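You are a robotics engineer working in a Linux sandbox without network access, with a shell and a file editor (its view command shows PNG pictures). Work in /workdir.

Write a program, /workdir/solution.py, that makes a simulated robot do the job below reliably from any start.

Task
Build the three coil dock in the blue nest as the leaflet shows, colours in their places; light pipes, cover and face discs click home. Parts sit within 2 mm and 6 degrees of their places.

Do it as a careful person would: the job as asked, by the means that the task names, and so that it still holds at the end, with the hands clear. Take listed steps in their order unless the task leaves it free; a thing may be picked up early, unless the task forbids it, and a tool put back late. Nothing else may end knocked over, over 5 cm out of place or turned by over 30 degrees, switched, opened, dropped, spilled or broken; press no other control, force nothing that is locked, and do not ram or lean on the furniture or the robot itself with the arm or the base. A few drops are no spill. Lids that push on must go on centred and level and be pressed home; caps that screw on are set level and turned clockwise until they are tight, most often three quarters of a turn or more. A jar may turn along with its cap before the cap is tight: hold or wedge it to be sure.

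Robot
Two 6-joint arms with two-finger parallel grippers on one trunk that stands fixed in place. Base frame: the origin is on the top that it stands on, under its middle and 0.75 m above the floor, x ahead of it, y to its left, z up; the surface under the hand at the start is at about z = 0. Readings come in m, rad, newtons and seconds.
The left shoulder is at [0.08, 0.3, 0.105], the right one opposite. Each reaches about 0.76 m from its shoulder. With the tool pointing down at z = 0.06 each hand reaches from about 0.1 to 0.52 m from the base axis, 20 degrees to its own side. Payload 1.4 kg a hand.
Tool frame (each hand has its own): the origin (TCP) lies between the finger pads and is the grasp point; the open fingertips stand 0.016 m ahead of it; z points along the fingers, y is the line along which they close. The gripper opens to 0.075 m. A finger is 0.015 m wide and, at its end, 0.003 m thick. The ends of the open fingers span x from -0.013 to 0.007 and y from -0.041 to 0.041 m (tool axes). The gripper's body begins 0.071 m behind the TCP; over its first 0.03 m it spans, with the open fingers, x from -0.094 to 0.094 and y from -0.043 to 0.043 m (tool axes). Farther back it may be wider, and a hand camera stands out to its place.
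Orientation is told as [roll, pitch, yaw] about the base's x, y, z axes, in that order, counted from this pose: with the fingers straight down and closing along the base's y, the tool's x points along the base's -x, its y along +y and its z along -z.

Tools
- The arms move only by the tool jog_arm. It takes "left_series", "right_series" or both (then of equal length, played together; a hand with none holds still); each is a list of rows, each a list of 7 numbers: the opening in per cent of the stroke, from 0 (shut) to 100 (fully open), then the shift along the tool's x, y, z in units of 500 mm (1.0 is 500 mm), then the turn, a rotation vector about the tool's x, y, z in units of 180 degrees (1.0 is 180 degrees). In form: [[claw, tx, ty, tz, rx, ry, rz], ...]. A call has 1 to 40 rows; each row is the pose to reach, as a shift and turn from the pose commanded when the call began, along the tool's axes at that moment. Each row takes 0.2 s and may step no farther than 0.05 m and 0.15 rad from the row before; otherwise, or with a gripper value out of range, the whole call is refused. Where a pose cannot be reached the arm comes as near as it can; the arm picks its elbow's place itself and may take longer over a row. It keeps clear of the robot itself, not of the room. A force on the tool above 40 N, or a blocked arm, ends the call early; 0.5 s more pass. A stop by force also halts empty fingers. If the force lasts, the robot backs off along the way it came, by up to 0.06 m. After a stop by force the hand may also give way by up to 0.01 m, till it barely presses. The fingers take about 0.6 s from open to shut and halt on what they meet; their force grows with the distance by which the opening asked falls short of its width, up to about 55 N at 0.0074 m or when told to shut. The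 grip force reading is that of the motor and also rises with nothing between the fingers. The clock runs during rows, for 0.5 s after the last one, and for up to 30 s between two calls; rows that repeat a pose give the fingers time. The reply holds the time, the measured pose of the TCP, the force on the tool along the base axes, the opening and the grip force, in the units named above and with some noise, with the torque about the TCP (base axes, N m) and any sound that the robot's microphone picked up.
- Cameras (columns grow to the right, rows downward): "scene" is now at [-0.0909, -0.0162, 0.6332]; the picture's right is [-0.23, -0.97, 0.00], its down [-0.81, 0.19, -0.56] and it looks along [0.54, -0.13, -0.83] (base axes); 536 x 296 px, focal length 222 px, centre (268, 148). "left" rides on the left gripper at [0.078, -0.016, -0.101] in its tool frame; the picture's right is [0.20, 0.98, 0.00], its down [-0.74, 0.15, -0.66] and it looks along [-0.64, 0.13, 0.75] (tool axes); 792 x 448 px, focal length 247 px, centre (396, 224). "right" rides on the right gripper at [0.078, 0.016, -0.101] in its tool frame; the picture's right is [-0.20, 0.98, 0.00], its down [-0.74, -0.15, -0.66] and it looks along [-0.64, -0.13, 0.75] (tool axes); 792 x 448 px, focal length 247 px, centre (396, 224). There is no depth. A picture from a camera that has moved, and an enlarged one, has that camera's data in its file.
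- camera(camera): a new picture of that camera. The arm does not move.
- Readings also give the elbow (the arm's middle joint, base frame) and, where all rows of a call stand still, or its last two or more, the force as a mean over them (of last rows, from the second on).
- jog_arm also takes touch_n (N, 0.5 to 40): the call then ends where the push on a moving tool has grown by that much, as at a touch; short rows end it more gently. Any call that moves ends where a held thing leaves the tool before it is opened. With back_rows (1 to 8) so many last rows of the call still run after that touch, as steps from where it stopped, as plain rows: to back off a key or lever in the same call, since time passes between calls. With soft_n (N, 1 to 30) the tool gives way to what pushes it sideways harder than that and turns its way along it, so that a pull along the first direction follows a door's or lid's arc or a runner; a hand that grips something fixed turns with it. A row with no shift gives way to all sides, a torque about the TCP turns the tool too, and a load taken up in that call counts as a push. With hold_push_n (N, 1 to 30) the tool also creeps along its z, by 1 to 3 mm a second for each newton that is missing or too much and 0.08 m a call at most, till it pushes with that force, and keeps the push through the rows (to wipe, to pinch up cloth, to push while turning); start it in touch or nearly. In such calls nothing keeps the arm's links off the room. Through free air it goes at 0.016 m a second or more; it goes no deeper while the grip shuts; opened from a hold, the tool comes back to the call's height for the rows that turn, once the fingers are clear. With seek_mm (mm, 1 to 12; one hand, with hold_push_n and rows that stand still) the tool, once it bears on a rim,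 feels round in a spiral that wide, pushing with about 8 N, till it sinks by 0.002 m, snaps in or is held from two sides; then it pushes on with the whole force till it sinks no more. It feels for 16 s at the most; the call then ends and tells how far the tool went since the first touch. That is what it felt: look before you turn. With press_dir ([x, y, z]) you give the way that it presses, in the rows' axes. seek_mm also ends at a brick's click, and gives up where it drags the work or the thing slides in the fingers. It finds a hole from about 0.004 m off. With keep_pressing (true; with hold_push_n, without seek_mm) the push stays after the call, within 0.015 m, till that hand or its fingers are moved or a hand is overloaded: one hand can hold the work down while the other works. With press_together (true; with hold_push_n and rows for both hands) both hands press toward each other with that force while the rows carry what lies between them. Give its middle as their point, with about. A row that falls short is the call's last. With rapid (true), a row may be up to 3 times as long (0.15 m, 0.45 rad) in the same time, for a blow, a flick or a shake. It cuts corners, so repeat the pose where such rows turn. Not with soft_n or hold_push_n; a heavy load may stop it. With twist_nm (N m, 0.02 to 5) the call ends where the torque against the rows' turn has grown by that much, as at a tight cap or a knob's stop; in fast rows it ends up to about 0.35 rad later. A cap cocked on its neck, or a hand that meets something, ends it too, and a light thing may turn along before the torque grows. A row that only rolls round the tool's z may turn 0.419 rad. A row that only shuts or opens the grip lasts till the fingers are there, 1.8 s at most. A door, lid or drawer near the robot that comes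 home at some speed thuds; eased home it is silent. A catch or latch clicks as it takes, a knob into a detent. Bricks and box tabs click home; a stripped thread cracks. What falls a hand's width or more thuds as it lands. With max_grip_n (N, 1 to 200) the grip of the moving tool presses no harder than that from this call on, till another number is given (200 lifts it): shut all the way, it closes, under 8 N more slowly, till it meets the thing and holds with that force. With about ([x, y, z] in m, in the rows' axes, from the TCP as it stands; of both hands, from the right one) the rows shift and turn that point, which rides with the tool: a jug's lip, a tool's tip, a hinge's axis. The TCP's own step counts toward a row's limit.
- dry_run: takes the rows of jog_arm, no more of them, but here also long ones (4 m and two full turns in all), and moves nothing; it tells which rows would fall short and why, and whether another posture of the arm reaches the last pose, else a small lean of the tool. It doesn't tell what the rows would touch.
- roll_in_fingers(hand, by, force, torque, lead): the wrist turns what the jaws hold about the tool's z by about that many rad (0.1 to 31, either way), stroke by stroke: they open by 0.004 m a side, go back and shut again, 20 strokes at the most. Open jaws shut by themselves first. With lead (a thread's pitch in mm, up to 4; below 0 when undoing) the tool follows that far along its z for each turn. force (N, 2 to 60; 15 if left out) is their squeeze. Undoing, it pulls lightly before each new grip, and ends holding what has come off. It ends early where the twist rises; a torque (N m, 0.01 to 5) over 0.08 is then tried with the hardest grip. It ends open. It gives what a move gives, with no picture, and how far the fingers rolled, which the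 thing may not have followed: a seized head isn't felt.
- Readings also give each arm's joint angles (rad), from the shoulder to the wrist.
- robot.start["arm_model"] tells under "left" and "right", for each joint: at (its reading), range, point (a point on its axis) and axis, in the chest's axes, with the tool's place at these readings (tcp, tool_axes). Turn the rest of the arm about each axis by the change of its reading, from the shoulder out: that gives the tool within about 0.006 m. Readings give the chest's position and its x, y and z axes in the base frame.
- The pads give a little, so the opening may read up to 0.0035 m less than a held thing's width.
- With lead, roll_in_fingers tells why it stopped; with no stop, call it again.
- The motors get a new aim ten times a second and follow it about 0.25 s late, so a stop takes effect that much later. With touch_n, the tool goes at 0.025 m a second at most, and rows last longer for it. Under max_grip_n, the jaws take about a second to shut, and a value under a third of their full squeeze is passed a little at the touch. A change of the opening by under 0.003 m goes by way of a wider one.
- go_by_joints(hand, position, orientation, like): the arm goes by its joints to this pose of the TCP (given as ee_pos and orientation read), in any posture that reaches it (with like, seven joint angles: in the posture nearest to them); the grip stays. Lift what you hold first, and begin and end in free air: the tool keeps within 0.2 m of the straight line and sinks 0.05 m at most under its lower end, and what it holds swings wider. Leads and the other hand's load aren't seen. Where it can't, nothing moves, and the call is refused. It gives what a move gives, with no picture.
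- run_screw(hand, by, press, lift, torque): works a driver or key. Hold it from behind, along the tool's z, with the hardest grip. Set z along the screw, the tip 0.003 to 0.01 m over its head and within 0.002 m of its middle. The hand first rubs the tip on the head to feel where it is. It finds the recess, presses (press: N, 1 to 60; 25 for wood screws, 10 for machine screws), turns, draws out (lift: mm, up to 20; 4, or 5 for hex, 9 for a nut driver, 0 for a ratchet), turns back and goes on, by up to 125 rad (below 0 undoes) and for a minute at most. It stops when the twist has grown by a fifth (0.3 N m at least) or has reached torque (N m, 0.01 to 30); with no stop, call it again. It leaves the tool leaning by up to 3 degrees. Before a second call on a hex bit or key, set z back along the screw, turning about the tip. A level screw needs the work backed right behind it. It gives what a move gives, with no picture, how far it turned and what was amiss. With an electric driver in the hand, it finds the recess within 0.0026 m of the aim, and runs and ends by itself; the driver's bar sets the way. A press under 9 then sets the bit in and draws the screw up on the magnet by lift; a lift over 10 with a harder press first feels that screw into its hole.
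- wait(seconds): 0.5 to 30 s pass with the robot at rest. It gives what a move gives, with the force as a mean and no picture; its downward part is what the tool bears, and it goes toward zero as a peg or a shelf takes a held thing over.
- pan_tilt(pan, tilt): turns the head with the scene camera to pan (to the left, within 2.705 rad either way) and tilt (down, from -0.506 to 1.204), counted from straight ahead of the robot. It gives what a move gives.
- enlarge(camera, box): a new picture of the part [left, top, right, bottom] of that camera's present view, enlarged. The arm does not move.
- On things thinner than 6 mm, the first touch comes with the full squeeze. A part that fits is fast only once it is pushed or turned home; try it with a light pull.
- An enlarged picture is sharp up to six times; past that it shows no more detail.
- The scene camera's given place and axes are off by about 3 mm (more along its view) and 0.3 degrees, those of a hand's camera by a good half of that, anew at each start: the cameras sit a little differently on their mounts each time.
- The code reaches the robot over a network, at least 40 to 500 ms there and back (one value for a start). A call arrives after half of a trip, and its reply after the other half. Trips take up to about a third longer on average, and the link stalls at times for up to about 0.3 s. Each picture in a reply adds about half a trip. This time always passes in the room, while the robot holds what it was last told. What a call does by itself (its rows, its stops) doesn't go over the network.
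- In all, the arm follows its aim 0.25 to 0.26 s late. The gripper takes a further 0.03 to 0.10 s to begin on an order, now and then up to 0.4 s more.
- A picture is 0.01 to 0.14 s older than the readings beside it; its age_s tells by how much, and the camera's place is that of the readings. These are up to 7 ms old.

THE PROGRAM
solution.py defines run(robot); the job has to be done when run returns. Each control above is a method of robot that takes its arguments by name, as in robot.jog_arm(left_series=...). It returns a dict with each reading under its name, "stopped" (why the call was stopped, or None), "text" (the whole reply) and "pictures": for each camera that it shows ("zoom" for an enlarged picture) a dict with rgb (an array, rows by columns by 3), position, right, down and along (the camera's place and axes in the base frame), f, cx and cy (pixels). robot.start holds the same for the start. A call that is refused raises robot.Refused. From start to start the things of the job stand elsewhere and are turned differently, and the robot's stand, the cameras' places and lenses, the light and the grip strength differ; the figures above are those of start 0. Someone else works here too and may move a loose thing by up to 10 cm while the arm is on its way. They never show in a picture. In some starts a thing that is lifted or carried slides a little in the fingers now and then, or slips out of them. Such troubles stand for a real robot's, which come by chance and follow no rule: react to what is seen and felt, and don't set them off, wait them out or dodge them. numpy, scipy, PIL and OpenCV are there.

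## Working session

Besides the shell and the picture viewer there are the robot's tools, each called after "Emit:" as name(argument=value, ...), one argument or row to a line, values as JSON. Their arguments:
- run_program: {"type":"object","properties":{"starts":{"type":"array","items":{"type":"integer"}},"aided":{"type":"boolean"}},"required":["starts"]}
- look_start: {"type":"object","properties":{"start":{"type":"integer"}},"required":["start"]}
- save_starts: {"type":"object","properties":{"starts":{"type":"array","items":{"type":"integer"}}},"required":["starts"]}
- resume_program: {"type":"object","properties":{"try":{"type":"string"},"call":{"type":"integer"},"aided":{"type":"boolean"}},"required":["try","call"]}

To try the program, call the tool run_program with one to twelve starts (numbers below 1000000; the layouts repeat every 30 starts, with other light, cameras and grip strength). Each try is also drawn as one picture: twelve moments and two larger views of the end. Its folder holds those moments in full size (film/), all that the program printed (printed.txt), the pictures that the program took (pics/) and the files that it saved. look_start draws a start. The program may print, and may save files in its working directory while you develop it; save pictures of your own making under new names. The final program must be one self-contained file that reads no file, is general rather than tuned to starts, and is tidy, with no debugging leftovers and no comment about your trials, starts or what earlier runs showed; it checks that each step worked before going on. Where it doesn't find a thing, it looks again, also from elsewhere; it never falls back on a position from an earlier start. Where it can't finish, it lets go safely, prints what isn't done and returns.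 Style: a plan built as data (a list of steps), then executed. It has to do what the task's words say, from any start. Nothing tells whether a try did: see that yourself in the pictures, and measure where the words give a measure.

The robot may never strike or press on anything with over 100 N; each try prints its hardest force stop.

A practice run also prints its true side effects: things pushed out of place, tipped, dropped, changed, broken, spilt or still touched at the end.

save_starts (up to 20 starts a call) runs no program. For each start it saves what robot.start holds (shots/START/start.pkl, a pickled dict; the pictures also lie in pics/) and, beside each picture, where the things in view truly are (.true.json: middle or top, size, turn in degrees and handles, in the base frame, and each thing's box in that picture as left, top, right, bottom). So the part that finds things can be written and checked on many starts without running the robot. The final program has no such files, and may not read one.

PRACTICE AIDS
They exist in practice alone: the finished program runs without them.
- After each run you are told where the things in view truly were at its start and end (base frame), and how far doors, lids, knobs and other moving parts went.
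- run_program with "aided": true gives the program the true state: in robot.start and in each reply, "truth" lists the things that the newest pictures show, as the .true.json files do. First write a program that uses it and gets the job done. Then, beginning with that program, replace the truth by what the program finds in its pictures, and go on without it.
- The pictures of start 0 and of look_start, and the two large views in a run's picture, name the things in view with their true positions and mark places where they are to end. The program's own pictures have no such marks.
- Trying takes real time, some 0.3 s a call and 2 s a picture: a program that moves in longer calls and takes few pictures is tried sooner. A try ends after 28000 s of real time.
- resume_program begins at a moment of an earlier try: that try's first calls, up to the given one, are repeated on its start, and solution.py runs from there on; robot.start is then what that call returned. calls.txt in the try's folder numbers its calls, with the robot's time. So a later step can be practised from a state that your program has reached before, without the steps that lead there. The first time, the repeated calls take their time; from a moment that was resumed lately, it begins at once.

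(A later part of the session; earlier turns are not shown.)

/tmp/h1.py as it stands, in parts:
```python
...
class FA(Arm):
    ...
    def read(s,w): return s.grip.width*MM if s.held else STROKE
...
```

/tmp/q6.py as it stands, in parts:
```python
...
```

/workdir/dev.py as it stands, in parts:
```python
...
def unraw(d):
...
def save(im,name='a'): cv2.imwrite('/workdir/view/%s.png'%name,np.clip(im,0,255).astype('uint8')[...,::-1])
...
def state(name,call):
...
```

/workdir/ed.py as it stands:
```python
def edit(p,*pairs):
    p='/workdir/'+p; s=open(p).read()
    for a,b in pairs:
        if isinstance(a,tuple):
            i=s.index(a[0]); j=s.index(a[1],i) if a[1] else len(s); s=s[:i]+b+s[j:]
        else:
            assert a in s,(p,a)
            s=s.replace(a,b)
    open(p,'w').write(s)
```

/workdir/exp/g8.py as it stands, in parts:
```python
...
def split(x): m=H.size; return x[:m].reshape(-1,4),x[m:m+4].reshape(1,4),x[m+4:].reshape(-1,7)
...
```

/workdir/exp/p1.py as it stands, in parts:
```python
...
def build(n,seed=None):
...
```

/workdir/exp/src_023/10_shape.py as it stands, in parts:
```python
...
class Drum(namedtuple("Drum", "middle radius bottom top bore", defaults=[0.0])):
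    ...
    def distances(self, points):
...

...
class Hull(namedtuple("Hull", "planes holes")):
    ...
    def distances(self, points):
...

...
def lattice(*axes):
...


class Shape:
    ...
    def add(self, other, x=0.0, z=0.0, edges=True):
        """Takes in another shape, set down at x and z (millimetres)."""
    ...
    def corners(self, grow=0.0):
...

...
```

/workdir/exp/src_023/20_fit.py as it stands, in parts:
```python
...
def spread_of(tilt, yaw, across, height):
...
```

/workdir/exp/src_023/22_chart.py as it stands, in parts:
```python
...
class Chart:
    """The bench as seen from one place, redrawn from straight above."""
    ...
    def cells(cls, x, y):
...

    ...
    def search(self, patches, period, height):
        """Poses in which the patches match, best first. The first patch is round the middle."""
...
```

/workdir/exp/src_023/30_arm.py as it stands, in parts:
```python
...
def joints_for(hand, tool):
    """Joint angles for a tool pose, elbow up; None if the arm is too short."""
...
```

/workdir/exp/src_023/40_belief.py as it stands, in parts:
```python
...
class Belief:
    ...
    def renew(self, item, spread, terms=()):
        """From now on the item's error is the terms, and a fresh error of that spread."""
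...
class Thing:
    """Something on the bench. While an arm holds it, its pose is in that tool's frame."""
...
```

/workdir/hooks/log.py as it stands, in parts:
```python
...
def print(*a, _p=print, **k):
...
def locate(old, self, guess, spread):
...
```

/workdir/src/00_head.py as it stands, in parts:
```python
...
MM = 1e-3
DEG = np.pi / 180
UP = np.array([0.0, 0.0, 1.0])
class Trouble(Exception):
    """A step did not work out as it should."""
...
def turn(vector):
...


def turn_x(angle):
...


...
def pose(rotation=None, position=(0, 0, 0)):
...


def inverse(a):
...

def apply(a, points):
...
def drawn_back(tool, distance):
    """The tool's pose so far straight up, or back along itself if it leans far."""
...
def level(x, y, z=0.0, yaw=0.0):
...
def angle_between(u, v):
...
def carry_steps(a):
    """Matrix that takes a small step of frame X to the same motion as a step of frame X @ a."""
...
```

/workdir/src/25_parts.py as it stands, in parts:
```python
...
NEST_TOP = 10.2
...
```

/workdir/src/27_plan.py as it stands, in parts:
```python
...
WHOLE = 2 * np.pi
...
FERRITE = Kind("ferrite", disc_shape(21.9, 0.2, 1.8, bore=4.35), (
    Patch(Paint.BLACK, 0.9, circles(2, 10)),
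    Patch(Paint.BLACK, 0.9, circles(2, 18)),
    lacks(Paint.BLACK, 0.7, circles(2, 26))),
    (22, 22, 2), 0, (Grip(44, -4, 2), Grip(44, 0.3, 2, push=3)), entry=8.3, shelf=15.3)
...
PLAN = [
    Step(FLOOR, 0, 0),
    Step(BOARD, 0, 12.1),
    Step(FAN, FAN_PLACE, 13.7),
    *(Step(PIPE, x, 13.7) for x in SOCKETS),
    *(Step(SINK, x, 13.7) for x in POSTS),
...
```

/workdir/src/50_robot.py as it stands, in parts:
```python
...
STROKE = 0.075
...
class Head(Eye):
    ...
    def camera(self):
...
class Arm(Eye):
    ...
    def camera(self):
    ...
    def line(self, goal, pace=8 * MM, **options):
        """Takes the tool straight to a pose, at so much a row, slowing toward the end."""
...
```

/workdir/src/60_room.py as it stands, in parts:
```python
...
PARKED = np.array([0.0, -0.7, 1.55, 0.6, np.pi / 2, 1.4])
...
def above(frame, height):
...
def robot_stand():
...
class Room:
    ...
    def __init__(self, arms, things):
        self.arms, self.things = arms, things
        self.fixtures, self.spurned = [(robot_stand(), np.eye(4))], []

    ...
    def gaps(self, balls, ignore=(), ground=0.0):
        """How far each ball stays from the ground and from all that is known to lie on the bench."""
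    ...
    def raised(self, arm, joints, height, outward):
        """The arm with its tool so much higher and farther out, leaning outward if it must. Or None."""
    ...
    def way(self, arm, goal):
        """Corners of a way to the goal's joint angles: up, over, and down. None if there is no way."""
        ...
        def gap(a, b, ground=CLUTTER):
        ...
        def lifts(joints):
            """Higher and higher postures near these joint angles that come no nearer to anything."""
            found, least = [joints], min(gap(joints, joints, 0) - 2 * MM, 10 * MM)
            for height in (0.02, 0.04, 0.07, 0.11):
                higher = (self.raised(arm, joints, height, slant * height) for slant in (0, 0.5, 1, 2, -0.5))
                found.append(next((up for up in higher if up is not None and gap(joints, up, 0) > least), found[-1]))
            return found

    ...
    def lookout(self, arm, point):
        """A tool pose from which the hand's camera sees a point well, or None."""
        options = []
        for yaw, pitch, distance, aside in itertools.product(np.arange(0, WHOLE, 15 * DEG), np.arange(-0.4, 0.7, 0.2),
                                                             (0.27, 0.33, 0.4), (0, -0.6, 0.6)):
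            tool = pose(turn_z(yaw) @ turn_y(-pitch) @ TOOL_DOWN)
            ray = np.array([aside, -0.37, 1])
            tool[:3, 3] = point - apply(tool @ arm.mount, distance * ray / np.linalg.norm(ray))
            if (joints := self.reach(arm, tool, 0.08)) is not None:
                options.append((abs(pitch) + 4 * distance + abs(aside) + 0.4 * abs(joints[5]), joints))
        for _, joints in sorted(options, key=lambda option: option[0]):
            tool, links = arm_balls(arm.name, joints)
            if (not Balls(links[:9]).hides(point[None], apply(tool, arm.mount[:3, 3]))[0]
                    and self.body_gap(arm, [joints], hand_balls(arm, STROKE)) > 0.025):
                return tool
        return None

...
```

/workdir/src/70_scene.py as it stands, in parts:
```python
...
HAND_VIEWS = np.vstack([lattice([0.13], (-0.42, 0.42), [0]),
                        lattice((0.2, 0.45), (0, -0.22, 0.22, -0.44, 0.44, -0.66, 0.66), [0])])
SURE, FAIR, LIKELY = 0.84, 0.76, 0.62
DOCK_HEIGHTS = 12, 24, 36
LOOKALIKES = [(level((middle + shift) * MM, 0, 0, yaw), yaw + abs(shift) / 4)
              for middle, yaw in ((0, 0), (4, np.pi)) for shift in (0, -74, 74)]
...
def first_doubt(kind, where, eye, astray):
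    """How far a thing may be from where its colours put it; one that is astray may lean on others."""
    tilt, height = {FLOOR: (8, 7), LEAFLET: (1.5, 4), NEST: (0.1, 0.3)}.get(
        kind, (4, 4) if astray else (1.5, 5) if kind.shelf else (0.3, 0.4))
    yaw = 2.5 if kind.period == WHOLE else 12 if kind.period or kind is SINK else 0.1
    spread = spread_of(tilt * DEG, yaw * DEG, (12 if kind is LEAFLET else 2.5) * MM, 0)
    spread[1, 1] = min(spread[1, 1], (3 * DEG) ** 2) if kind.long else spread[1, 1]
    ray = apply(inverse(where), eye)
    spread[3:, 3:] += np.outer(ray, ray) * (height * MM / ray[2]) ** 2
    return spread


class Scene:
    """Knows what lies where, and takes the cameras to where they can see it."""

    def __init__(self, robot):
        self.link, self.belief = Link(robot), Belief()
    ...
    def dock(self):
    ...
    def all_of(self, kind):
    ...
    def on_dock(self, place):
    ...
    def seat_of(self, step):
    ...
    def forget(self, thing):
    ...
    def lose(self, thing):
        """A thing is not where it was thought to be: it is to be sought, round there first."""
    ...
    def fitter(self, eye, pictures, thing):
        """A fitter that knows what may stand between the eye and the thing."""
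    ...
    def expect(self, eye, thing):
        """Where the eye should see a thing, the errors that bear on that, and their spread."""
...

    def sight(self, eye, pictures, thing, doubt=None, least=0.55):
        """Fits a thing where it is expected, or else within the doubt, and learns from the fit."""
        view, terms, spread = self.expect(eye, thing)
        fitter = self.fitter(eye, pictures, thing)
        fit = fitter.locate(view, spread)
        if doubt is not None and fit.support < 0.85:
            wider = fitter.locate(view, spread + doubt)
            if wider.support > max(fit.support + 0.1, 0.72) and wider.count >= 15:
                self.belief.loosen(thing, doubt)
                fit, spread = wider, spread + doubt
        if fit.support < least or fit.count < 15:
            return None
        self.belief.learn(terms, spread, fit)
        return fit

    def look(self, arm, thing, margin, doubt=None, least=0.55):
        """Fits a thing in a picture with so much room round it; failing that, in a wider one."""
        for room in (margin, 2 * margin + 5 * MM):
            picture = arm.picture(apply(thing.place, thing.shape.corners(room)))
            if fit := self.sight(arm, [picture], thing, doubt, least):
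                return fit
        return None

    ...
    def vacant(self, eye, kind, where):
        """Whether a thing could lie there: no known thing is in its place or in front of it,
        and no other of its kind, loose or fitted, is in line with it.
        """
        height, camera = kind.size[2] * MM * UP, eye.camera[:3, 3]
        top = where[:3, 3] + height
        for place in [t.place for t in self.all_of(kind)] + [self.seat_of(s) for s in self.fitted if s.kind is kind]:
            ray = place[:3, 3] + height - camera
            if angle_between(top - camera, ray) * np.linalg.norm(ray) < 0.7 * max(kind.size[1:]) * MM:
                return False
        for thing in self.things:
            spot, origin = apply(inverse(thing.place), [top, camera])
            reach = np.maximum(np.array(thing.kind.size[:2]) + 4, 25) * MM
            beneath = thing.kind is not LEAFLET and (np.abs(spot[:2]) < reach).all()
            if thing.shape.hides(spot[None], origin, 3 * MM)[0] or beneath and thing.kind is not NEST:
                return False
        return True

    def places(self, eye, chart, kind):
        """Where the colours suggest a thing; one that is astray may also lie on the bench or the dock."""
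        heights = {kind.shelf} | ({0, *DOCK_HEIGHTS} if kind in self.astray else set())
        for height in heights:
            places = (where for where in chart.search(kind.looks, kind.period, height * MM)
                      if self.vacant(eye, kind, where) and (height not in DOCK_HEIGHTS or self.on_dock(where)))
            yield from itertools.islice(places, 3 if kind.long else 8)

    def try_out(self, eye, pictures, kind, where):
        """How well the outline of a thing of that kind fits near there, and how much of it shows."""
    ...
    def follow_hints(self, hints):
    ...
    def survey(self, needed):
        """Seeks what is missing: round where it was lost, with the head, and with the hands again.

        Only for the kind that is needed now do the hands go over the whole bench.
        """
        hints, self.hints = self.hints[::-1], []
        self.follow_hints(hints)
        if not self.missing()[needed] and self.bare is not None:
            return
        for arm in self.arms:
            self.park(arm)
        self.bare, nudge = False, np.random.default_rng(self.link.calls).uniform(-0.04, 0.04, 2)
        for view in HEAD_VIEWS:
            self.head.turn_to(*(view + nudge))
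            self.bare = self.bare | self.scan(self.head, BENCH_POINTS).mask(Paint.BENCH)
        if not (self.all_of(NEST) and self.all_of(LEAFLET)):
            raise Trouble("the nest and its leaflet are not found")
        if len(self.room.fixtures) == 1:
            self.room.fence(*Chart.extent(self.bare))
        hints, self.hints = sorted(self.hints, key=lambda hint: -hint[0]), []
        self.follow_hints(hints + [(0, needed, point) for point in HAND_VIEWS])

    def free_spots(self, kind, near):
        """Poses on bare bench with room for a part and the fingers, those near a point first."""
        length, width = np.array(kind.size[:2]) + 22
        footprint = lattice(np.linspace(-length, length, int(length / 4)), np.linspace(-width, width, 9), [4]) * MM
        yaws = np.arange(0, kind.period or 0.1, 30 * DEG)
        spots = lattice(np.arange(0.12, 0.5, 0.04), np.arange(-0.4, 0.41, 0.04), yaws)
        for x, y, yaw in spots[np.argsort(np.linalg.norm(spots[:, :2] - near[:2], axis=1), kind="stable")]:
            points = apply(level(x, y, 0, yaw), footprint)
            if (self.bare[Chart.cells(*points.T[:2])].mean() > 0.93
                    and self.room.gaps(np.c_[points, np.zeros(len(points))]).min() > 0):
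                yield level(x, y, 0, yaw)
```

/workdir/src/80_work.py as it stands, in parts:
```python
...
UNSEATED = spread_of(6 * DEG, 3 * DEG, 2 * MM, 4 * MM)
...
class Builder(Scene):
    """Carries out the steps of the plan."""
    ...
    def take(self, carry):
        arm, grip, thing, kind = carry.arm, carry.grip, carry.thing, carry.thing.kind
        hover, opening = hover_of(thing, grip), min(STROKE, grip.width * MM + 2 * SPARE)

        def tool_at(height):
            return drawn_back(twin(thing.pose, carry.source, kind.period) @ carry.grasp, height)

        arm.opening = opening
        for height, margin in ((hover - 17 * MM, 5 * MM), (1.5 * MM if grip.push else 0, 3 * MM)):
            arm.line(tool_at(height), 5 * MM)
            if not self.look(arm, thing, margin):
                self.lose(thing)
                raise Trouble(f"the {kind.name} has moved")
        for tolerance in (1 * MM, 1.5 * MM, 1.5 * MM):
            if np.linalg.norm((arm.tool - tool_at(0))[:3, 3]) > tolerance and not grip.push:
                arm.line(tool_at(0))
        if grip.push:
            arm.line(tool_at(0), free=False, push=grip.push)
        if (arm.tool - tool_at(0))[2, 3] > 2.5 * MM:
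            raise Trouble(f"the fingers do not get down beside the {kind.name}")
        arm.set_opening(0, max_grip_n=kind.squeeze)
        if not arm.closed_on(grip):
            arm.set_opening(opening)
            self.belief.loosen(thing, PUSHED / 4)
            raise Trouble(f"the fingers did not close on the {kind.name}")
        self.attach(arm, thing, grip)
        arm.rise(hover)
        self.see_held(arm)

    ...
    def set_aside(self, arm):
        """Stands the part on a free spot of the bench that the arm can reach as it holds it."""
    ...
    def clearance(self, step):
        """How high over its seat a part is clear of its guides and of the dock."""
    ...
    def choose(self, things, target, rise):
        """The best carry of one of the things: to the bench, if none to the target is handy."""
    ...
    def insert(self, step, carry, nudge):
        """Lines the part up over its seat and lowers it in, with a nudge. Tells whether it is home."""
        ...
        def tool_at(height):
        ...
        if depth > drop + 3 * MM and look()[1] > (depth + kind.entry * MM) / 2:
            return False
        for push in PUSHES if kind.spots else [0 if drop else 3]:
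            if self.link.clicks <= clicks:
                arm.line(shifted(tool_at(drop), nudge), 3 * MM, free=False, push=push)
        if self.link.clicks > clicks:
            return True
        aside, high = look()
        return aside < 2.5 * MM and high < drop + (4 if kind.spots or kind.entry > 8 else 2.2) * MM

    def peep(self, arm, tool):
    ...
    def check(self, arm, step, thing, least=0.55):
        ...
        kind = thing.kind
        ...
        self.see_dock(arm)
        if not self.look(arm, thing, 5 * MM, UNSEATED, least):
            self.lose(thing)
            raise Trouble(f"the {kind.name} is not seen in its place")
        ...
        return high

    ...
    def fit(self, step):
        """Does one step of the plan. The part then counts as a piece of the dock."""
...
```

```bash
cd /workdir && cp -r src /tmp/src_027 && python - <<'E'
import pickle,numpy as np
np.set_printoptions(precision=2,suppress=True,linewidth=200)
rows=pickle.load(open('/tmp/c1.pkl','rb'))
for name in('fan','heat sink','ferrite','coil'):
    R=[r for r in rows if name in r[0]]; A=np.array([r[2:] for r in R]); print(name,len(R)); print(np.percentile(np.c_[A,A[:,1]-A[:,0]],[0,5,50,95,100],axis=0).round(2))
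    for r in R:
        if r[3]-r[2]>.025: print('   ',r[1],np.round(r[2:],2))
E
python - <<'E'
exec(open('/workdir/dev.py').read())
B=state('027_160',56)
im=np.stack([B.bare*255]*3,-1)[::-1,::-1][:, 100:-100]; save(im)
E
```

```text
fan 28
[[ 0.91  0.9   0.04  0.17  0.22  0.16 -0.01]
 [ 0.92  0.92  0.05  0.35  0.41  0.16 -0.  ]
 [ 0.94  0.94  0.47  0.77  1.25  0.17  0.  ]
 [ 0.95  0.95  3.19  1.41  2.25  0.17  0.  ]
 [ 0.95  0.95  4.92  2.88  3.71  0.18  0.  ]]
heat sink 81
[[ 0.89  0.89  0.05  0.07 -0.48  0.16 -0.  ]
 [ 0.9   0.9   0.12  0.19  0.16  0.16 -0.  ]
 [ 0.92  0.92  0.35  0.61  0.71  0.17  0.  ]
 [ 0.95  0.95  0.76  0.99  1.42  0.17  0.  ]
 [ 0.96  0.96  0.97  1.28  1.69  0.17  0.  ]]
ferrite 80
[[ 0.82  0.82  0.24  0.02 -0.29  0.15 -0.02]
 [ 0.86  0.87  0.69  0.25 -0.17  0.16 -0.  ]
 [ 0.92  0.92  1.56  0.61  0.31  0.16  0.  ]
 [ 0.94  0.95  2.36  1.26  1.1   0.16  0.02]
 [ 0.95  0.95  2.62  1.86  1.73  0.16  0.06]]
    025_111:290 [0.82 0.88 0.69 0.88 0.93 0.16]
    026_123:219 [0.89 0.92 2.36 1.48 0.   0.16]
coil 79
[[ 0.85  0.88  0.07  0.02 -0.01  0.16 -0.01]
 [ 0.89  0.9   0.18  0.11  0.13  0.16 -0.01]
 [ 0.94  0.94  0.55  0.45  0.6   0.16  0.  ]
 [ 0.96  0.96  2.08  0.85  1.38  0.17  0.  ]
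 [ 0.97  0.97 13.61  1.97  4.24  0.27  0.12]]
    027_161:310 [ 0.85  0.97 13.61  1.97  4.24  0.16]
    027_161:312 [ 0.91  0.96 13.43  1.87  4.05  0.27]
```

View /workdir/view/a.png

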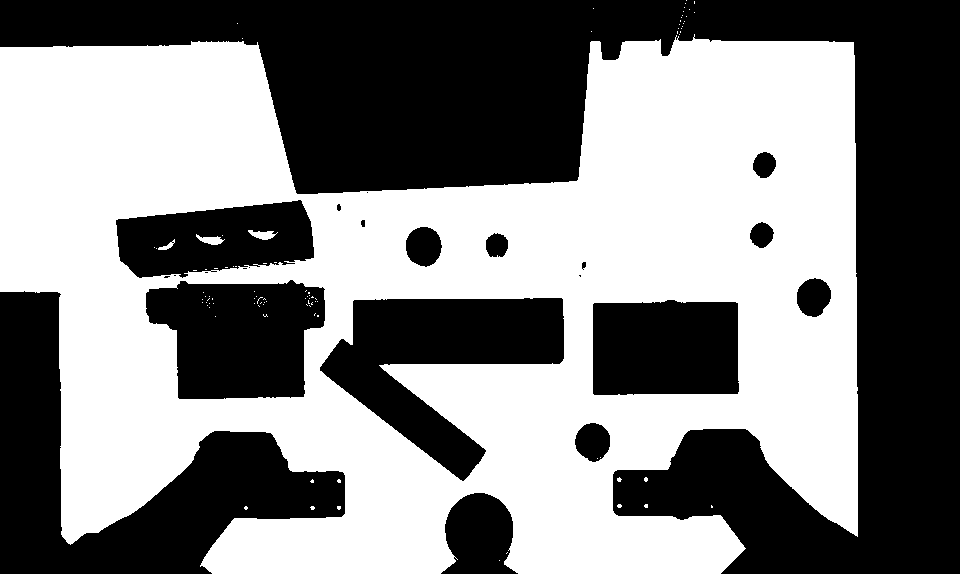

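```bash
cd /workdir && python - <<'E'
import sys; sys.path.insert(0,'/workdir')
from ed import edit
edit('src/60_room.py',
('''                higher = (self.raised(arm, joints, height, slant * height) for slant in (0, 0.5, 1, 2, -0.5))
                found.append(next((up for up in higher if up is not None and gap(joints, up, 0) > least), found[-1]))
''','''                options = []
                for slant in (0, 0.5, 1, 2, -0.5):
                    up = self.raised(arm, joints, height, slant * height)
                    if up is not None and gap(joints, up, 0) > least:
                        options.append((gap(up, up, 0), up))
                        if options[-1][0] > 15 * MM:
                            break
                found.append(max(options, key=lambda option: option[0], default=(0, found[-1]))[1])
'''))
edit('src/70_scene.py',
('''DOCK_HEIGHTS = 12, 24, 36
''','''DOCK_HEIGHTS, LEANS = (12, 24, 36), np.radians([22, -22, 42, -42])
'''),
('''        kind, (4, 4) if astray else (1.5, 5) if kind.shelf else (0.3, 0.4))
''','''        kind, (8, 4) if where[2, 2] < 0.99 else (4, 4) if astray else (1.5, 5) if kind.shelf else (0.3, 0.4))
'''),
('''    def sight(self, eye, pictures, thing, doubt=None, least=0.55):
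        """Fits a thing where it is expected, or else within the doubt, and learns from the fit."""
''','''    def sight(self, eye, pictures, thing, doubt=None, least=0.55, gain=0.1):
        """Fits a thing where it is expected, or within the doubt if that gains enough, and learns from it."""
'''),
('''        if doubt is not None and fit.support < 0.85:
''','''        if doubt is not None and fit.support < 1 - 1.5 * gain:
'''),
('''max(fit.support + 0.1, 0.72)''','''max(fit.support + gain, 0.72)'''),
('''    def look(self, arm, thing, margin, doubt=None, least=0.55):
''','''    def look(self, arm, thing, margin, doubt=None, **demands):
'''),
('''self.sight(arm, [picture], thing, doubt, least):''','''self.sight(arm, [picture], thing, doubt, **demands):'''),
('''        """Where the colours suggest a thing; one that is astray may also lie on the bench or the dock."""
        heights = {kind.shelf} | ({0, *DOCK_HEIGHTS} if kind in self.astray else set())
        for height in heights:
            places = (where for where in chart.search(kind.looks, kind.period, height * MM)
                      if self.vacant(eye, kind, where) and (height not in DOCK_HEIGHTS or self.on_dock(where)))
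            yield from itertools.islice(places, 3 if kind.long else 8)
''','''        """Where the colours suggest a thing. One that is astray may lie on the bench or the dock, or lean."""
        postures = {(kind.shelf, 0)}
        if kind in self.astray:
            postures |= {(height, 0) for height in (0, *DOCK_HEIGHTS)} | {(0, lean) for lean in LEANS}
        for height, lean in sorted(postures):
            lift, tilt = kind.size[1] * abs(np.sin(lean)) * UP, turn_x(lean)
            looks = [patch._replace(points=(patch.points @ tilt.T if k else patch.points) + lift)
                     for k, patch in enumerate(kind.looks)]
            places = (where @ pose(tilt, lift * MM)
                      for where in chart.search(looks, WHOLE if lean else kind.period, height * MM))
            places = (where for where in places
                      if self.vacant(eye, kind, where) and (height not in DOCK_HEIGHTS or self.on_dock(where)))
            yield from itertools.islice(places, 3 if kind.long or lean else 8)
'''),
('''        self.follow_hints(hints + [(0, needed, point) for point in HAND_VIEWS])

    def free_spots(self, kind, near):
        """Poses on bare bench with room for a part and the fingers, those near a point first."""
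        length, width = np.array(kind.size[:2]) + 22
        footprint = lattice(np.linspace(-length, length, int(length / 4)), np.linspace(-width, width, 9), [4]) * MM
        yaws = np.arange(0, kind.period or 0.1, 30 * DEG)
        spots = lattice(np.arange(0.12, 0.5, 0.04), np.arange(-0.4, 0.41, 0.04), yaws)
        for x, y, yaw in spots[np.argsort(np.linalg.norm(spots[:, :2] - near[:2], axis=1), kind="stable")]:
            points = apply(level(x, y, 0, yaw), footprint)
            if (self.bare[Chart.cells(*points.T[:2])].mean() > 0.93
                    and self.room.gaps(np.c_[points, np.zeros(len(points))]).min() > 0):
                yield level(x, y, 0, yaw)
''','''        self.follow_hints(hints + [(0, needed, point) for point in HAND_VIEWS])
        self.uncover()

    def uncover(self):
        """What loose parts hide of the bench is bare as well, for the time when they are gone."""
        eye, bare = self.head.camera[:3, 3], ndimage.binary_closing(self.bare, iterations=2).astype(np.uint8)
        for thing in self.things:
            if thing.kind.grips and thing.pose[2, 3] < 5 * MM:
                rays = apply(thing.pose, thing.shape.corners(4 * MM)) - eye
                rows, columns = Chart.cells(*(eye - rays * eye[2] / rays[:, 2:]).T[:2])
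                cv2.fillConvexPoly(bare, cv2.convexHull(np.int32(np.c_[columns, rows])), 1)
        self.bare = bare > 0

    def free_spots(self, kind, near):
        """Poses on bare bench with room round a part: roomy ones first, and those near a point."""
        def footprint(margin):
            length, width = np.array(kind.size[:2]) + margin
            return lattice(np.linspace(-length, length, 9 + int(length / 5)), np.linspace(-width, width, 9), [4]) * MM

        def free(where, points, share):
            points = apply(where, points)
            return (self.bare[Chart.cells(*points.T[:2])].mean() >= share
                    and self.room.gaps(np.c_[points, np.zeros(len(points))]).min() > 0)

        tight, roomy, cramped = footprint(7), footprint(22), []
        yaws = np.arange(0, kind.period or 0.1, 30 * DEG)
        spots = lattice(np.arange(0.12, 0.5, 0.04), np.arange(-0.4, 0.41, 0.04), yaws)
        for x, y, yaw in spots[np.argsort(np.linalg.norm(spots[:, :2] - near[:2], axis=1), kind="stable")]:
            if free(where := level(x, y, 0, yaw), tight, 1):
                if free(where, roomy, 0.93):
                    yield where
                else:
                    cramped.append(where)
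        yield from cramped
'''))
edit('src/80_work.py',
('''        for tolerance in (1 * MM, 1.5 * MM, 1.5 * MM):
            if np.linalg.norm((arm.tool - tool_at(0))[:3, 3]) > tolerance and not grip.push:
                arm.line(tool_at(0))
''','''        for tolerance in (1 * MM, 2 * MM, 2 * MM):
            *aside, high = (arm.tool - tool_at(0))[:3, 3]
            if not grip.push and (np.linalg.norm(aside) > tolerance or not -tolerance < high < 1 * MM):
                arm.line(tool_at(0))
'''),
('''        if (arm.tool - tool_at(0))[2, 3] > 2.5 * MM:
''','''        if (arm.tool - tool_at(0))[2, 3] > max(2.5, 0.3 * (grip.top - grip.tips)) * MM:
'''),
('''        if not self.look(arm, thing, 5 * MM, UNSEATED, least):
''','''        if not self.look(arm, thing, 5 * MM, UNSEATED, least=least, gain=0.03):
'''))
E
python /tmp/q6.py; grep -h "INSERT" runs/02[567]*/log.txt | grep True | python -c "
import sys,re,numpy as np,collections
d=collections.defaultdict(list)
for l in sys.stdin:
    m=re.search(r'INSERT (.*?) True.*r\((.*)\) t\((.*)\)',l); r=np.array(m[2].split(),float); t=np.array(m[3].split(),float)
    d[m[1].split()[-1]].append((np.hypot(*t[:2]),t[2],np.hypot(*r[:2])))
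for k,v in d.items(): print(k,len(v),np.percentile(v,[50,90,97,100],axis=0).round(1).tolist())
"
```

```text
56 place [0.119 0.112 0.037] tilt 7.712530268026936 ends [[0.039, 0.004, 0.022], [0.199, 0.219, 0.053]] q [ 1.119 -0.178  2.206  1.121  1.593  0.974]
 gaps -0.019656602205003905 [0.016 0.021 0.02  0.   ] self 0.07163101120201176 guard 0.06210591529386411
 goal [ 0.892 -0.1    2.114  1.082  1.609  0.766] -0.005421175842459883
   0 [-20, -20, -20, -20, -20]
   0.02 [-2, -5, -4, 0, 0]
   0.04 [-2, -4, 9, 20, 9]
   0.07 [-2, 5, 36, 57, 14]
   0.11 [-2, 22, 41, 80, 23]
 way True 0.1486353874206543
 spots 12 [([0.48, -0.24], 90), ([0.48, -0.24], -90), ([0.44, -0.2], 90), ([0.44, -0.2], -90), ([0.44, -0.24], 90)]
60 place [0.13  0.117 0.095] tilt 10.909322567889642 ends [[0.051, 0.01, 0.073], [0.209, 0.224, 0.118]] q [ 1.117 -0.2    1.985  1.364  1.649  0.969]
 gaps 0.008212112347900681 [0.022 0.025 0.102 0.   ] self 0.07657144137113303 guard 0.07897107911137127
 goal [ 0.892 -0.1    2.114  1.082  1.609  0.766] -0.005421175842459883
   0 [8, 8, 8, 8, 8]
   0.02 [8, 6, 7, 16, 13]
   0.04 [8, 7, 16, 41, 19]
   0.07 [7, 14, 42, 53, 22]
   0.11 [6, 32, 42, 95, 30]
 way True 0.233001708984375
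 spots 12 [([0.48, -0.24], 90), ([0.48, -0.24], -90), ([0.44, -0.2], 90), ([0.44, -0.2], -90), ([0.48, -0.2], 90)]
floor 29 [[0.4, 0.1, 0.2], [0.6, 0.5, 0.3], [0.8, 0.7, 0.4], [1.0, 0.7, 0.4]]
board 29 [[0.5, 0.5, 0.1], [0.8, 0.8, 0.3], [0.8, 0.9, 0.4], [0.9, 1.0, 0.5]]
fan 28 [[0.5, 0.6, 0.2], [1.0, 1.4, 0.4], [1.3, 1.6, 0.5], [1.3, 1.6, 0.5]]
pipe 83 [[0.4, -0.7, 0.1], [1.0, 0.7, 0.3], [1.2, 1.8, 0.4], [1.3, 2.3, 0.4]]
sink 81 [[0.4, 0.0, 0.2], [0.6, 0.7, 0.4], [0.8, 1.0, 0.4], [0.9, 2.6, 0.7]]
ferrite 80 [[0.4, -0.0, 0.2], [0.6, 0.4, 0.3], [0.9, 0.7, 0.5], [1.2, 0.9, 0.6]]
coil 78 [[0.4, 2.2, 0.1], [0.8, 3.1, 0.3], [1.2, 3.7, 0.4], [2.0, 3.8, 0.7]]
cover 23 [[0.5, 0.7, 0.2], [0.8, 1.0, 0.4], [0.9, 1.1, 0.4], [0.9, 1.2, 0.4]]
disc 68 [[0.5, -0.1, 0.2], [0.8, 0.6, 0.4], [1.0, 0.8, 0.4], [1.8, 0.9, 0.7]]
```

```bash
cd /workdir && python - <<'E'
import sys; sys.path.insert(0,'/workdir')
from ed import edit
edit('src/80_work.py',
('''            *aside, high = (arm.tool - tool_at(0))[:3, 3]
            if not grip.push and (np.linalg.norm(aside) > tolerance or not -tolerance < high < 1 * MM):
''','''            if not grip.push and np.linalg.norm((arm.tool - tool_at(0))[:3, 3] * (1, 1, 1.3)) > tolerance:
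'''),
('''        return aside < 2.5 * MM and high < drop + (4 if kind.spots or kind.entry > 8 else 2.2) * MM
''','''        return (aside < (2.5 if kind.spots or kind.long else 1.7) * MM
                and high < drop + (4 if kind.spots or kind.entry > 8 else 2.2) * MM)
'''))
E
ls runs/027_start158/ | head -50; grep -n "SCAN\|PRINT" runs/027_start158/log.txt | head -50
```

```text
calls.txt
film
film.png
log.txt
ov
pics
printed.txt
scan1.pkl
scan10.pkl
scan11.pkl
scan12.pkl
scan13.pkl
scan14.pkl
scan15.pkl
scan16.pkl
scan17.pkl
scan18.pkl
scan19.pkl
scan2.pkl
scan20.pkl
scan21.pkl
scan22.pkl
scan23.pkl
scan24.pkl
scan25.pkl
scan26.pkl
scan27.pkl
scan28.pkl
scan29.pkl
scan3.pkl
scan30.pkl
scan31.pkl
scan32.pkl
scan33.pkl
scan34.pkl
scan35.pkl
scan36.pkl
scan37.pkl
scan38.pkl
scan39.pkl
scan4.pkl
scan40.pkl
scan41.pkl
scan42.pkl
scan43.pkl
scan44.pkl
scan45.pkl
scan46.pkl
scan47.pkl
scan48.pkl
5:[23 59s] SCAN 1 scene 11
56:[37 140s] SCAN 2 scene 12
385:[293 1175s] PRINT Trouble: the right arm was stopped: stopped in row 8 (right hand): the held thing left the tool; the commanded pose is now the measured one.
389:[304 1189s] SCAN 3 right 6
392:[319 1213s] SCAN 4 scene 12
394:[333 1229s] SCAN 5 scene 12
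400:[339 1251s] SCAN 6 right 4
403:[344 1264s] SCAN 7 right 4
406:[349 1277s] SCAN 8 right 4
410:[357 1300s] SCAN 9 left 5
413:[365 1320s] SCAN 10 left 6
417:[374 1342s] SCAN 11 right 6
421:[382 1360s] SCAN 12 left 6
425:[390 1382s] SCAN 13 right 6
429:[398 1400s] SCAN 14 left 6
433:[407 1420s] SCAN 15 right 6
437:[417 1441s] SCAN 16 left 6
440:[425 1455s] SCAN 17 left 6
444:[434 1476s] SCAN 18 right 6
448:[442 1494s] SCAN 19 left 6
452:[451 1517s] SCAN 20 right 6
456:[460 1535s] SCAN 21 left 6
460:[469 1559s] SCAN 22 right 6
464:[479 1581s] SCAN 23 left 6
505:[524 1661s] SCAN 24 scene 11
507:[538 1670s] SCAN 25 scene 12
512:[543 1682s] SCAN 26 right 4
515:[548 1690s] SCAN 27 right 4
518:[555 1703s] SCAN 28 right 5
522:[563 1718s] SCAN 29 left 5
525:[571 1733s] SCAN 30 left 6
529:[580 1754s] SCAN 31 right 6
533:[588 1771s] SCAN 32 left 6
537:[596 1790s] SCAN 33 right 6
541:[604 1807s] SCAN 34 left 6
545:[613 1824s] SCAN 35 right 6
549:[623 1844s] SCAN 36 left 6
552:[631 1858s] SCAN 37 left 6
556:[640 1876s] SCAN 38 right 6
560:[648 1894s] SCAN 39 left 6
564:[657 1911s] SCAN 40 right 6
568:[666 1927s] SCAN 41 left 6
572:[675 1946s] SCAN 42 right 6
576:[685 1964s] SCAN 43 left 6
610:[726 2046s] SCAN 44 scene 12
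612:[739 2058s] SCAN 45 scene 11
617:[745 2078s] SCAN 46 right 4
620:[752 2100s] SCAN 47 right 5
624:[760 2119s] SCAN 48 left 5
627:[768 2135s] SCAN 49 left 6
```

```bash
cd /workdir && sed -i 's/for tolerance in (1 \* MM, 2 \* MM, 2 \* MM):/for tolerance in (1.2 * MM, 2 * MM, 2 * MM):/' src/80_work.py && cat > /tmp/l1.py <<'E'
exec(open('/workdir/dev.py').read())
B=state('027_158',293)
arm=B.arms[1]; B.lose(arm.held)
class Fake:
    def __init__(s,e,cam): s.e,s.camera,s.name=e,cam,e.name
    def pull(s,place): return -carry_steps(inverse(s.camera)@place)
Scene.blinds=lambda self,eye:[]
for n in map(int,sys.argv[1:]):
    d=pickle.load(open('runs/027_start158/scan%d.pkl'%n,'rb')); pics=[unraw(p) for p in d['pics']]
    eye=Fake(B.head,d['camera']); B.belief.renew(eye,spread_of(.3*DEG,.3*DEG,2*MM,2*MM)); eye.correct=lambda s:None
    t=time.time(); chart=Chart(pics,eye.camera); P=list(B.places(eye,chart,FERRITE)); t1=time.time()-t
    res=[(B.try_out(eye,pics,FERRITE,w),w) for w in P]
    print(n,d['eye'],len(P),'%.1f %.1f s'%(t1,time.time()-t))
    for m,w in sorted(res,key=lambda r:-r[0])[:5]:
        if m>.55: print('   %.2f'%m,w[:3,3],w[:3,2])
E
python /tmp/l1.py 3 4 5 6 7 8 9 11 13 15 18 20 22 24 25 26 27
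```

```text
3 right 5 2.2 2.8 s
   0.96 [ 0.231 -0.463  0.008] [ 0.076 -0.367  0.927]
   0.96 [ 0.233 -0.46   0.015] [ 0.523 -0.418  0.743]
   0.96 [ 0.231 -0.462  0.008] [ 0.08  -0.366  0.927]
   0.96 [ 0.23  -0.461  0.015] [ 0.085 -0.664  0.743]
   0.96 [ 0.23  -0.461  0.015] [ 0.091 -0.663  0.743]
4 scene 15 2.5 4.1 s
   0.92 [ 0.019 -0.037  0.015] [-0.023 -0.669  0.743]
   0.91 [ 0.018 -0.038  0.015] [-0.018 -0.669  0.743]
   0.72 [0.06  0.623 0.008] [0.176 0.331 0.927]
   0.67 [0.062 0.63  0.008] [-0.355  0.121  0.927]
   0.67 [0.066 0.628 0.015] [-0.669 -0.012  0.743]
5 scene 16 1.7 3.6 s
   0.96 [ 0.231 -0.461  0.008] [ 0.    -0.375  0.927]
   0.95 [ 0.129 -0.382  0.015] [0.663 0.089 0.743]
   0.90 [0.019 0.034 0.015] [0.314 0.591 0.743]
   0.81 [ 0.129 -0.386  0.015] [ 0.658 -0.124  0.743]
   0.77 [ 0.022 -0.016  0.008] [-0.374  0.026  0.927]
6 right 11 2.0 6.5 s
   0.69 [0.024 0.01  0.015] [-0.372  0.556  0.743]
   0.65 [0.022 0.008 0.015] [-0.298  0.599  0.743]
7 right 4 2.5 3.0 s
   0.92 [ 0.233 -0.463  0.008] [-0.063 -0.369  0.927]
   0.92 [ 0.233 -0.463  0.008] [-0.053 -0.371  0.927]
8 right 2 2.0 2.2 s
   0.79 [ 0.23  -0.463  0.008] [ 0.076 -0.367  0.927]
   0.78 [ 0.23  -0.464  0.008] [ 0.072 -0.368  0.927]
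9 left 4 2.4 2.8 s
11 right 2 2.4 2.6 s
   0.93 [ 0.234 -0.462  0.008] [ 0.076 -0.367  0.927]
   0.93 [ 0.232 -0.463  0.008] [ 0.022 -0.374  0.927]
13 right 5 2.5 3.0 s
   0.95 [ 0.232 -0.458  0.015] [ 0.523 -0.418  0.743]
   0.95 [ 0.231 -0.461  0.008] [ 0.073 -0.367  0.927]
   0.95 [ 0.229 -0.458  0.015] [ 0.008 -0.669  0.743]
   0.95 [ 0.231 -0.461  0.008] [ 0.076 -0.367  0.927]
   0.95 [ 0.23  -0.458  0.015] [-0.018 -0.669  0.743]
15 right 0 1.3 1.3 s
18 right 0 2.0 2.0 s
20 right 4 1.9 2.3 s
22 right 2 1.3 1.5 s
24 scene 15 2.8 4.7 s
   0.96 [ 0.294 -0.004  0.036] [0. 0. 1.]
   0.83 [ 0.022 -0.038  0.015] [-0.298  0.599  0.743]
   0.68 [0.063 0.63  0.008] [-0.332  0.174  0.927]
   0.67 [0.067 0.627 0.015] [-0.669  0.001  0.743]
   0.65 [0.063 0.629 0.008] [-0.336  0.165  0.927]
25 scene 16 1.9 3.7 s
   0.93 [ 0.127 -0.384  0.015] [0.666 0.064 0.743]
   0.82 [ 0.127 -0.384  0.015] [0.664 0.081 0.743]
   0.81 [0.026 0.028 0.015] [0.44  0.504 0.743]
   0.80 [0.026 0.028 0.015] [0.454 0.492 0.743]
   0.74 [ 0.126 -0.32   0.   ] [0. 0. 1.]
26 right 4 2.6 3.0 s
   0.94 [ 0.233 -0.463  0.008] [-0.063 -0.369  0.927]
   0.93 [ 0.233 -0.463  0.008] [-0.074 -0.367  0.927]
27 right 1 2.3 2.9 s
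   0.55 [0.029 0.008 0.008] [-0.167  0.335  0.927]
```

```bash
cd /workdir && cat >> /tmp/l1.py <<'E'
    for m,w in sorted(res,key=lambda r:-r[0])[:5]:
        if m>.85:
            th=Thing(FERRITE,w); B.belief.renew(th,first_doubt(FERRITE,w,eye.camera[:3,3],True)); view,_,sp=B.expect(eye,th); B.belief.forget(th)
            f=B.fitter(eye,pics,th).locate(view,sp); p=eye.camera@f.pose; ray=eye.camera[:3,3]-p[:3,3]
            print('      fit %.3f n=%d'%(f.support,f.count),p[:3,3],p[:3,2],'tilt %.0f'%(angle_between(p[:3,2],UP)/DEG),'ray',ray/np.linalg.norm(ray),'maha %.1f'%(f.step@np.linalg.solve(sp,f.step)))
E
python /tmp/l1.py 3 5 7 11 13 26 | grep -v "^   0"
```

```text
3 right 5 2.6 3.2 s
      fit 0.956 n=66 [ 0.231 -0.46   0.015] [ 0.173 -0.54   0.824] tilt 35 ray [-0.205  0.336  0.919] maha 4.2
      fit 0.956 n=66 [ 0.231 -0.46   0.016] [ 0.176 -0.542  0.822] tilt 35 ray [-0.205  0.336  0.919] maha 7.9
      fit 0.956 n=66 [ 0.231 -0.46   0.015] [ 0.173 -0.54   0.823] tilt 35 ray [-0.205  0.336  0.919] maha 4.3
      fit 0.956 n=66 [ 0.231 -0.46   0.016] [ 0.174 -0.543  0.822] tilt 35 ray [-0.205  0.336  0.919] maha 1.5
      fit 0.956 n=66 [ 0.231 -0.46   0.016] [ 0.174 -0.543  0.822] tilt 35 ray [-0.205  0.336  0.919] maha 1.5
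5 scene 16 1.9 3.9 s
      fit 0.956 n=66 [ 0.233 -0.462  0.011] [ 0.165 -0.557  0.814] tilt 35 ray [-0.409  0.517  0.752] maha 4.5
      fit 0.953 n=66 [ 0.128 -0.39  -0.008] [ 0.944 -0.021  0.329] tilt 71 ray [-0.303  0.463  0.833] maha 22.7
      fit 0.899 n=66 [0.019 0.042 0.021] [0.443 0.794 0.417] tilt 65 ray [-0.197 -0.122  0.973] maha 14.2
7 right 4 2.9 3.4 s
      fit 0.923 n=66 [ 0.233 -0.462  0.014] [ 0.118 -0.453  0.883] tilt 28 ray [-0.412  0.742  0.529] maha 4.2
      fit 0.921 n=66 [ 0.233 -0.463  0.013] [ 0.116 -0.453  0.884] tilt 28 ray [-0.412  0.742  0.529] maha 4.2
11 right 2 2.9 3.2 s
      fit 0.927 n=66 [ 0.232 -0.46   0.016] [ 0.171 -0.546  0.82 ] tilt 35 ray [-0.362  0.62   0.695] maha 5.0
      fit 0.926 n=66 [ 0.232 -0.46   0.016] [ 0.171 -0.546  0.82 ] tilt 35 ray [-0.362  0.62   0.695] maha 5.8
13 right 5 2.7 3.3 s
      fit 0.953 n=66 [ 0.23  -0.46   0.015] [ 0.175 -0.543  0.822] tilt 35 ray [-0.305  0.37   0.877] maha 7.9
      fit 0.953 n=65 [ 0.23  -0.46   0.014] [ 0.173 -0.542  0.823] tilt 35 ray [-0.305  0.37   0.877] maha 4.0
      fit 0.953 n=66 [ 0.23  -0.46   0.014] [ 0.174 -0.542  0.822] tilt 35 ray [-0.305  0.37   0.877] maha 3.0
      fit 0.953 n=66 [ 0.23  -0.46   0.014] [ 0.173 -0.542  0.822] tilt 35 ray [-0.305  0.37   0.877] maha 4.0
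      fit 0.952 n=66 [ 0.23  -0.46   0.015] [ 0.173 -0.543  0.821] tilt 35 ray [-0.305  0.37   0.877] maha 3.6
26 right 4 3.1 3.6 s
      fit 0.936 n=66 [ 0.232 -0.462  0.014] [ 0.117 -0.45   0.885] tilt 28 ray [-0.415  0.741  0.528] maha 4.1
      fit 0.927 n=65 [ 0.232 -0.461  0.014] [ 0.119 -0.453  0.884] tilt 28 ray [-0.415  0.741  0.528] maha 4.5
```

```bash
cd /workdir && python - <<'E'
import sys; sys.path.insert(0,'/workdir')
from ed import edit
edit('src/70_scene.py',
('''        height, camera = kind.size[2] * MM * UP, eye.camera[:3, 3]
        top = where[:3, 3] + height
''','''        height, camera = kind.size[2] * MM * UP, eye.camera[:3, 3]
        top = where[:3, 3] + height
        if STAND.distances(top[None])[0] < -2 * MM:
            return False
'''),
('''        """Whether a thing could lie there: no known thing is in its place or in front of it,
        and no other of its kind, loose or fitted, is in line with it.
''','''        """Whether a thing could lie there: nothing known is in its place or in front of it,
        and no other of its kind, loose or fitted, is in line with it.
'''))
edit('src/60_room.py',
('''    return s


class Room:''','''    return s


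STAND = robot_stand()


class Room:'''),
('[(robot_stand(), np.eye(4))], []','[(STAND, np.eye(4))], []'))
E
cat > /tmp/l2.py <<'E'
exec(open('/workdir/dev.py').read())
B=state('027_158',293)
arm=B.arms[1]; B.lose(arm.held)
n=np.array([ 0.173,-0.54,0.824]); n/=np.linalg.norm(n); ax=np.cross(UP,n); R=turn(ax/np.linalg.norm(ax)*angle_between(UP,n))
th=Thing(FERRITE,pose(R,(.231,-.46,.015))); B.things.append(th)
step=PLAN[len(B.fitted)]; print(step.kind.name,step.x)
t=time.time(); c=B.choose([th],B.seat_of(step),B.clearance(step)+.014); print(time.time()-t)
print(c.cost,c.arm.name,c.grip,'target',c.target[:3,3]); T=c.source@c.grasp; print(T, 'pitch',np.arcsin(-c.grasp[2,0])/DEG)
E
python /tmp/l2.py
```

```text
ferrite -72
0.1950087547302246
0.5681434495773025 right Grip(width=44, tips=-4, top=2, x=0.0, yaws=(), push=0.0, roll=0.0) target [0.291 0.004 0.034]
[[-0.227  0.963 -0.143  0.232]
 [ 0.866  0.267  0.424 -0.463]
 [ 0.446 -0.027 -0.895  0.028]
 [ 0.     0.     0.     1.   ]] pitch 8.0
```

```bash
cd /workdir && cat /tmp/p1.py; echo; cat /tmp/h1.py; cat hooks/drop.py; cat sum.py
```

```text
exec(open('/workdir/dev.py').read())
import json
class R:
    class Refused(Exception): pass
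def layout(n):
    T={}
    for f in glob.glob('/workdir/shots/%d/pics/*.true.json'%n):
        j=json.load(open(f)); 
        for t in (j['things'] if isinstance(j,dict) else j): T[(t['name'],*np.round(t['centre'][:2],2))]=t
    return list(T.values())
def build(n,seed=None):
    R.start=pickle.load(open('/workdir/shots/%d/start.pkl'%n,'rb')); B=Builder(R); L=layout(n); T=truth_things(L)
    if not any(k is NEST for k,_,_ in T): return None,L
    for k,w,_ in T: B.things.append(Thing(k,w))
    N=B.dock.pose[:3,3]; B.things.append(Thing(LEAFLET,level(N[0]+.22,N[1]+.02))); B.dock.shape=nest_shape()
    B.room.fence(np.array([-.06,N[1]-.6]),np.array([N[0]+.435,N[1]+.6]))
    X,Y=np.meshgrid(Chart.XS,Chart.YS,indexing='ij'); B.bare=(abs(Y-N[1])<.6)&~((abs(X-N[0]+.025)<.068)&(abs(Y-N[1]+.305)<.108))&~((abs(X-N[0])<.05)&(abs(Y-N[1]-.305)<.14))
    if seed is not None:
        rng=np.random.default_rng(seed)
        for a in B.arms: a.errors[0]+=JOINT_ERROR*rng.standard_normal(6)
    return B,L
if __name__=='__main__':
  for n in map(int,sys.argv[1:]):
    B,L=build(n)
    if B is None: print(n,'no nest',len(L)); continue
    out=[]; t0=time.process_time()
    for step in PLAN:
        things=B.all_of(step.kind); target=above(B.seat_of(step),step.kind.drop*MM)
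        if things:
            c=B.choose(things,target,B.clearance(step)+14*MM)
            th=c.thing if c else things[-1]
            if c is None or c.cost>(4 if B.on_dock(c.target) else 7): out.append('%s(%.2f,%.2f):'%(step.kind.name,*th.pose[:2,3])+('NONE' if c is None else '%s%.1f/g%d/%d'%('' if B.on_dock(c.target) else 'R',c.cost,step.kind.grips.index(c.grip),round(np.arcsin(-c.grasp[2,0])/DEG))))
            B.things.remove(th)
        else: out.append('-'+step.kind.name[:5])
        B.dock.shape.add(step.kind.shape,step.x,NEST_TOP+step.z)
    print(n,'%.0fs'%(time.process_time()-t0),*out,flush=True)

exec(open('/tmp/p1.py').read().split("if __name__")[0])
class FA(Arm):
    q=PARKED
    joints=property(lambda s:s.q)
    def read(s,w): return s.grip.width*MM if s.held else STROKE
H={}
for n in map(int,sys.argv[1:]):
    B,L=build(n)
    if B is None: continue
    for a in B.arms: a.__class__=FA
    out=[]
    for step in PLAN:
        things=B.all_of(step.kind); target=above(B.seat_of(step),step.kind.drop*MM)
        if things:
            rise=B.clearance(step)+14*MM; c=B.choose(things,target,rise); th=c.thing if c else things[-1]
            if c:
                a=c.arm; a.q=joints_for(a.name,drawn_back(c.source@c.grasp,hover_of(th,c.grip))); th.pose=inverse(c.grasp); th.holder=a; a.held=th; a.grip=c.grip
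                t=time.process_time(); w=B.room.way(a,joints_for(a.name,drawn_back(c.target@c.grasp,rise if B.on_dock(c.target) else .02))); t=time.process_time()-t
                if w is not None:
                    C=np.array([a.q,*w]); ln=np.linalg.norm(np.abs(np.diff(C,axis=0))/(0.05, 0.05, 0.06, 0.08, 0.08, 0.1),axis=1)+1e-6; al=np.r_[0,np.cumsum(ln)]
                    P=np.array([np.interp(np.linspace(0,al[-1],40),al,x) for x in C.T]).T; z=np.array([(forward(a.name,q)@th.pose)[2,3] for q in P])*1000
                    H.setdefault(step.kind.name.split()[-1],[]).append((z.mean(),z.max(),al[-1],t))
                else: print(n,step.kind.name,'no way')
                a.held=None; a.q=PARKED
            B.things.remove(th)
        B.dock.shape.add(step.kind.shape,step.x,NEST_TOP+step.z)
for k,v in H.items(): print(k,len(v),'mean z, max z, rows, cpu',np.mean(v,0).round(1),'worst',np.max(v,0).round(1))


# dev: lets parts fall on the way, to practise recovery
START = int(os.getcwd().split("start")[-1]); DROPS = json.load(open("/workdir/hooks/drops.json")).get(str(START), [])
@wrap(Arm)
def travel(old, self, corners):
    if self.held and DROPS and self.held.kind.name == DROPS[0][0]:
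        share = DROPS.pop(0)[1]; follow = self.follow
        def cut(path, **k):
            del self.follow
            self.follow(path[:max(2, int(share * len(path)))]); log("DROP", self.held.kind.name, self.held.place[:3, 3].round(3).tolist())
            o = self.opening; self.set_opening(self.read("gripper_width") + 0.012); self.set_opening(o); self.slipped = True
            raise Trouble("test drop")
        self.follow = cut
    return old(self, corners)
import sys,glob,re
# sum.py run [starts]: troubles and oddities per try
for f in sorted(glob.glob('/workdir/runs/%s_start*/log.txt'%sys.argv[1]),key=lambda f:int(f.split('start')[1].split('/')[0])):
    s=f.split('start')[1].split('/')[0]
    if len(sys.argv)>2 and s not in sys.argv[2:]: continue
    print('==',s); last=''
    for l in open(f):
        l=re.sub(r'^\[(\d+) \d+s\] *',r'\1 ',l.strip())
        if 'stops so far' in l:
            l=re.sub(r",? ?'[^']*stops so far[^']*'",'',l)
            if l.endswith('None []'): continue
        if ' TAKE ' in l: last=l
        if re.search(r"PRINT|PRESS|SETDOWN|INSERT .* False|SURVEYED missing \['|Error|END",l) or ('!!' in l and "['heard: snap']" not in l): print('  ',l[:150])
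```

```bash
cd /workdir && cat > /tmp/a1.py <<'E'
exec(open('/tmp/p1.py').read().split("if __name__")[0])
class FA(Arm):
    q=PARKED
    joints=property(lambda s:s.q)
    def read(s,w): return s.grip.width*MM if s.held else STROKE
def sd(self,arm,tool):
    w=self.room.way(arm,joints_for(arm.name,drawn_back(tool,.02)))
    if w is None: raise Trouble('no way')
    self.last=tool
Builder.set_down=sd
for n in map(int,sys.argv[1:]):
    B,L=build(n)
    if B is None: continue
    for a in B.arms: a.__class__=FA
    out=[]; t0=time.process_time()
    for step in PLAN:
        things=B.all_of(step.kind); target=above(B.seat_of(step),step.kind.drop*MM)
        if things:
            rise=B.clearance(step)+14*MM; c=B.choose(things,target,rise); th=c.thing if c else things[-1]
            if c:
                a=c.arm; a.q=joints_for(a.name,drawn_back(c.target@c.grasp,rise)); th.pose=inverse(c.grasp); th.holder=a; a.held=th; a.grip=c.grip
                if step.kind.long or step.x in(-72,-114,113):
                    try: B.set_aside(a)
                    except Trouble as e: out.append(step.kind.name+': '+str(e)[:16])
                a.held=None; a.q=PARKED
            else: out.append(step.kind.name+' NONE')
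            B.things.remove(th)
        B.dock.shape.add(step.kind.shape,step.x,NEST_TOP+step.z)
    print(n,'%.0fs'%(time.process_time()-t0),out,flush=True)
E
(python /tmp/a1.py $(seq 0 14) > /tmp/a1a.txt 2>&1 &); python /tmp/a1.py $(seq 15 29) > /tmp/a1b.txt 2>&1; sleep 20; cat /tmp/a1a.txt /tmp/a1b.txt
```

```text
1 13s []
2 9s []
3 12s []
4 15s []
6 18s []
7 16s []
9 39s ['grey face disc NONE']
10 10s []
11 10s []
12 14s []
14 9s []
15 14s []
16 13s []
17 9s []
18 9s []
19 13s []
21 11s []
22 13s []
23 11s []
24 16s []
25 8s []
26 18s []
27 10s []
28 11s []
29 10s []
```

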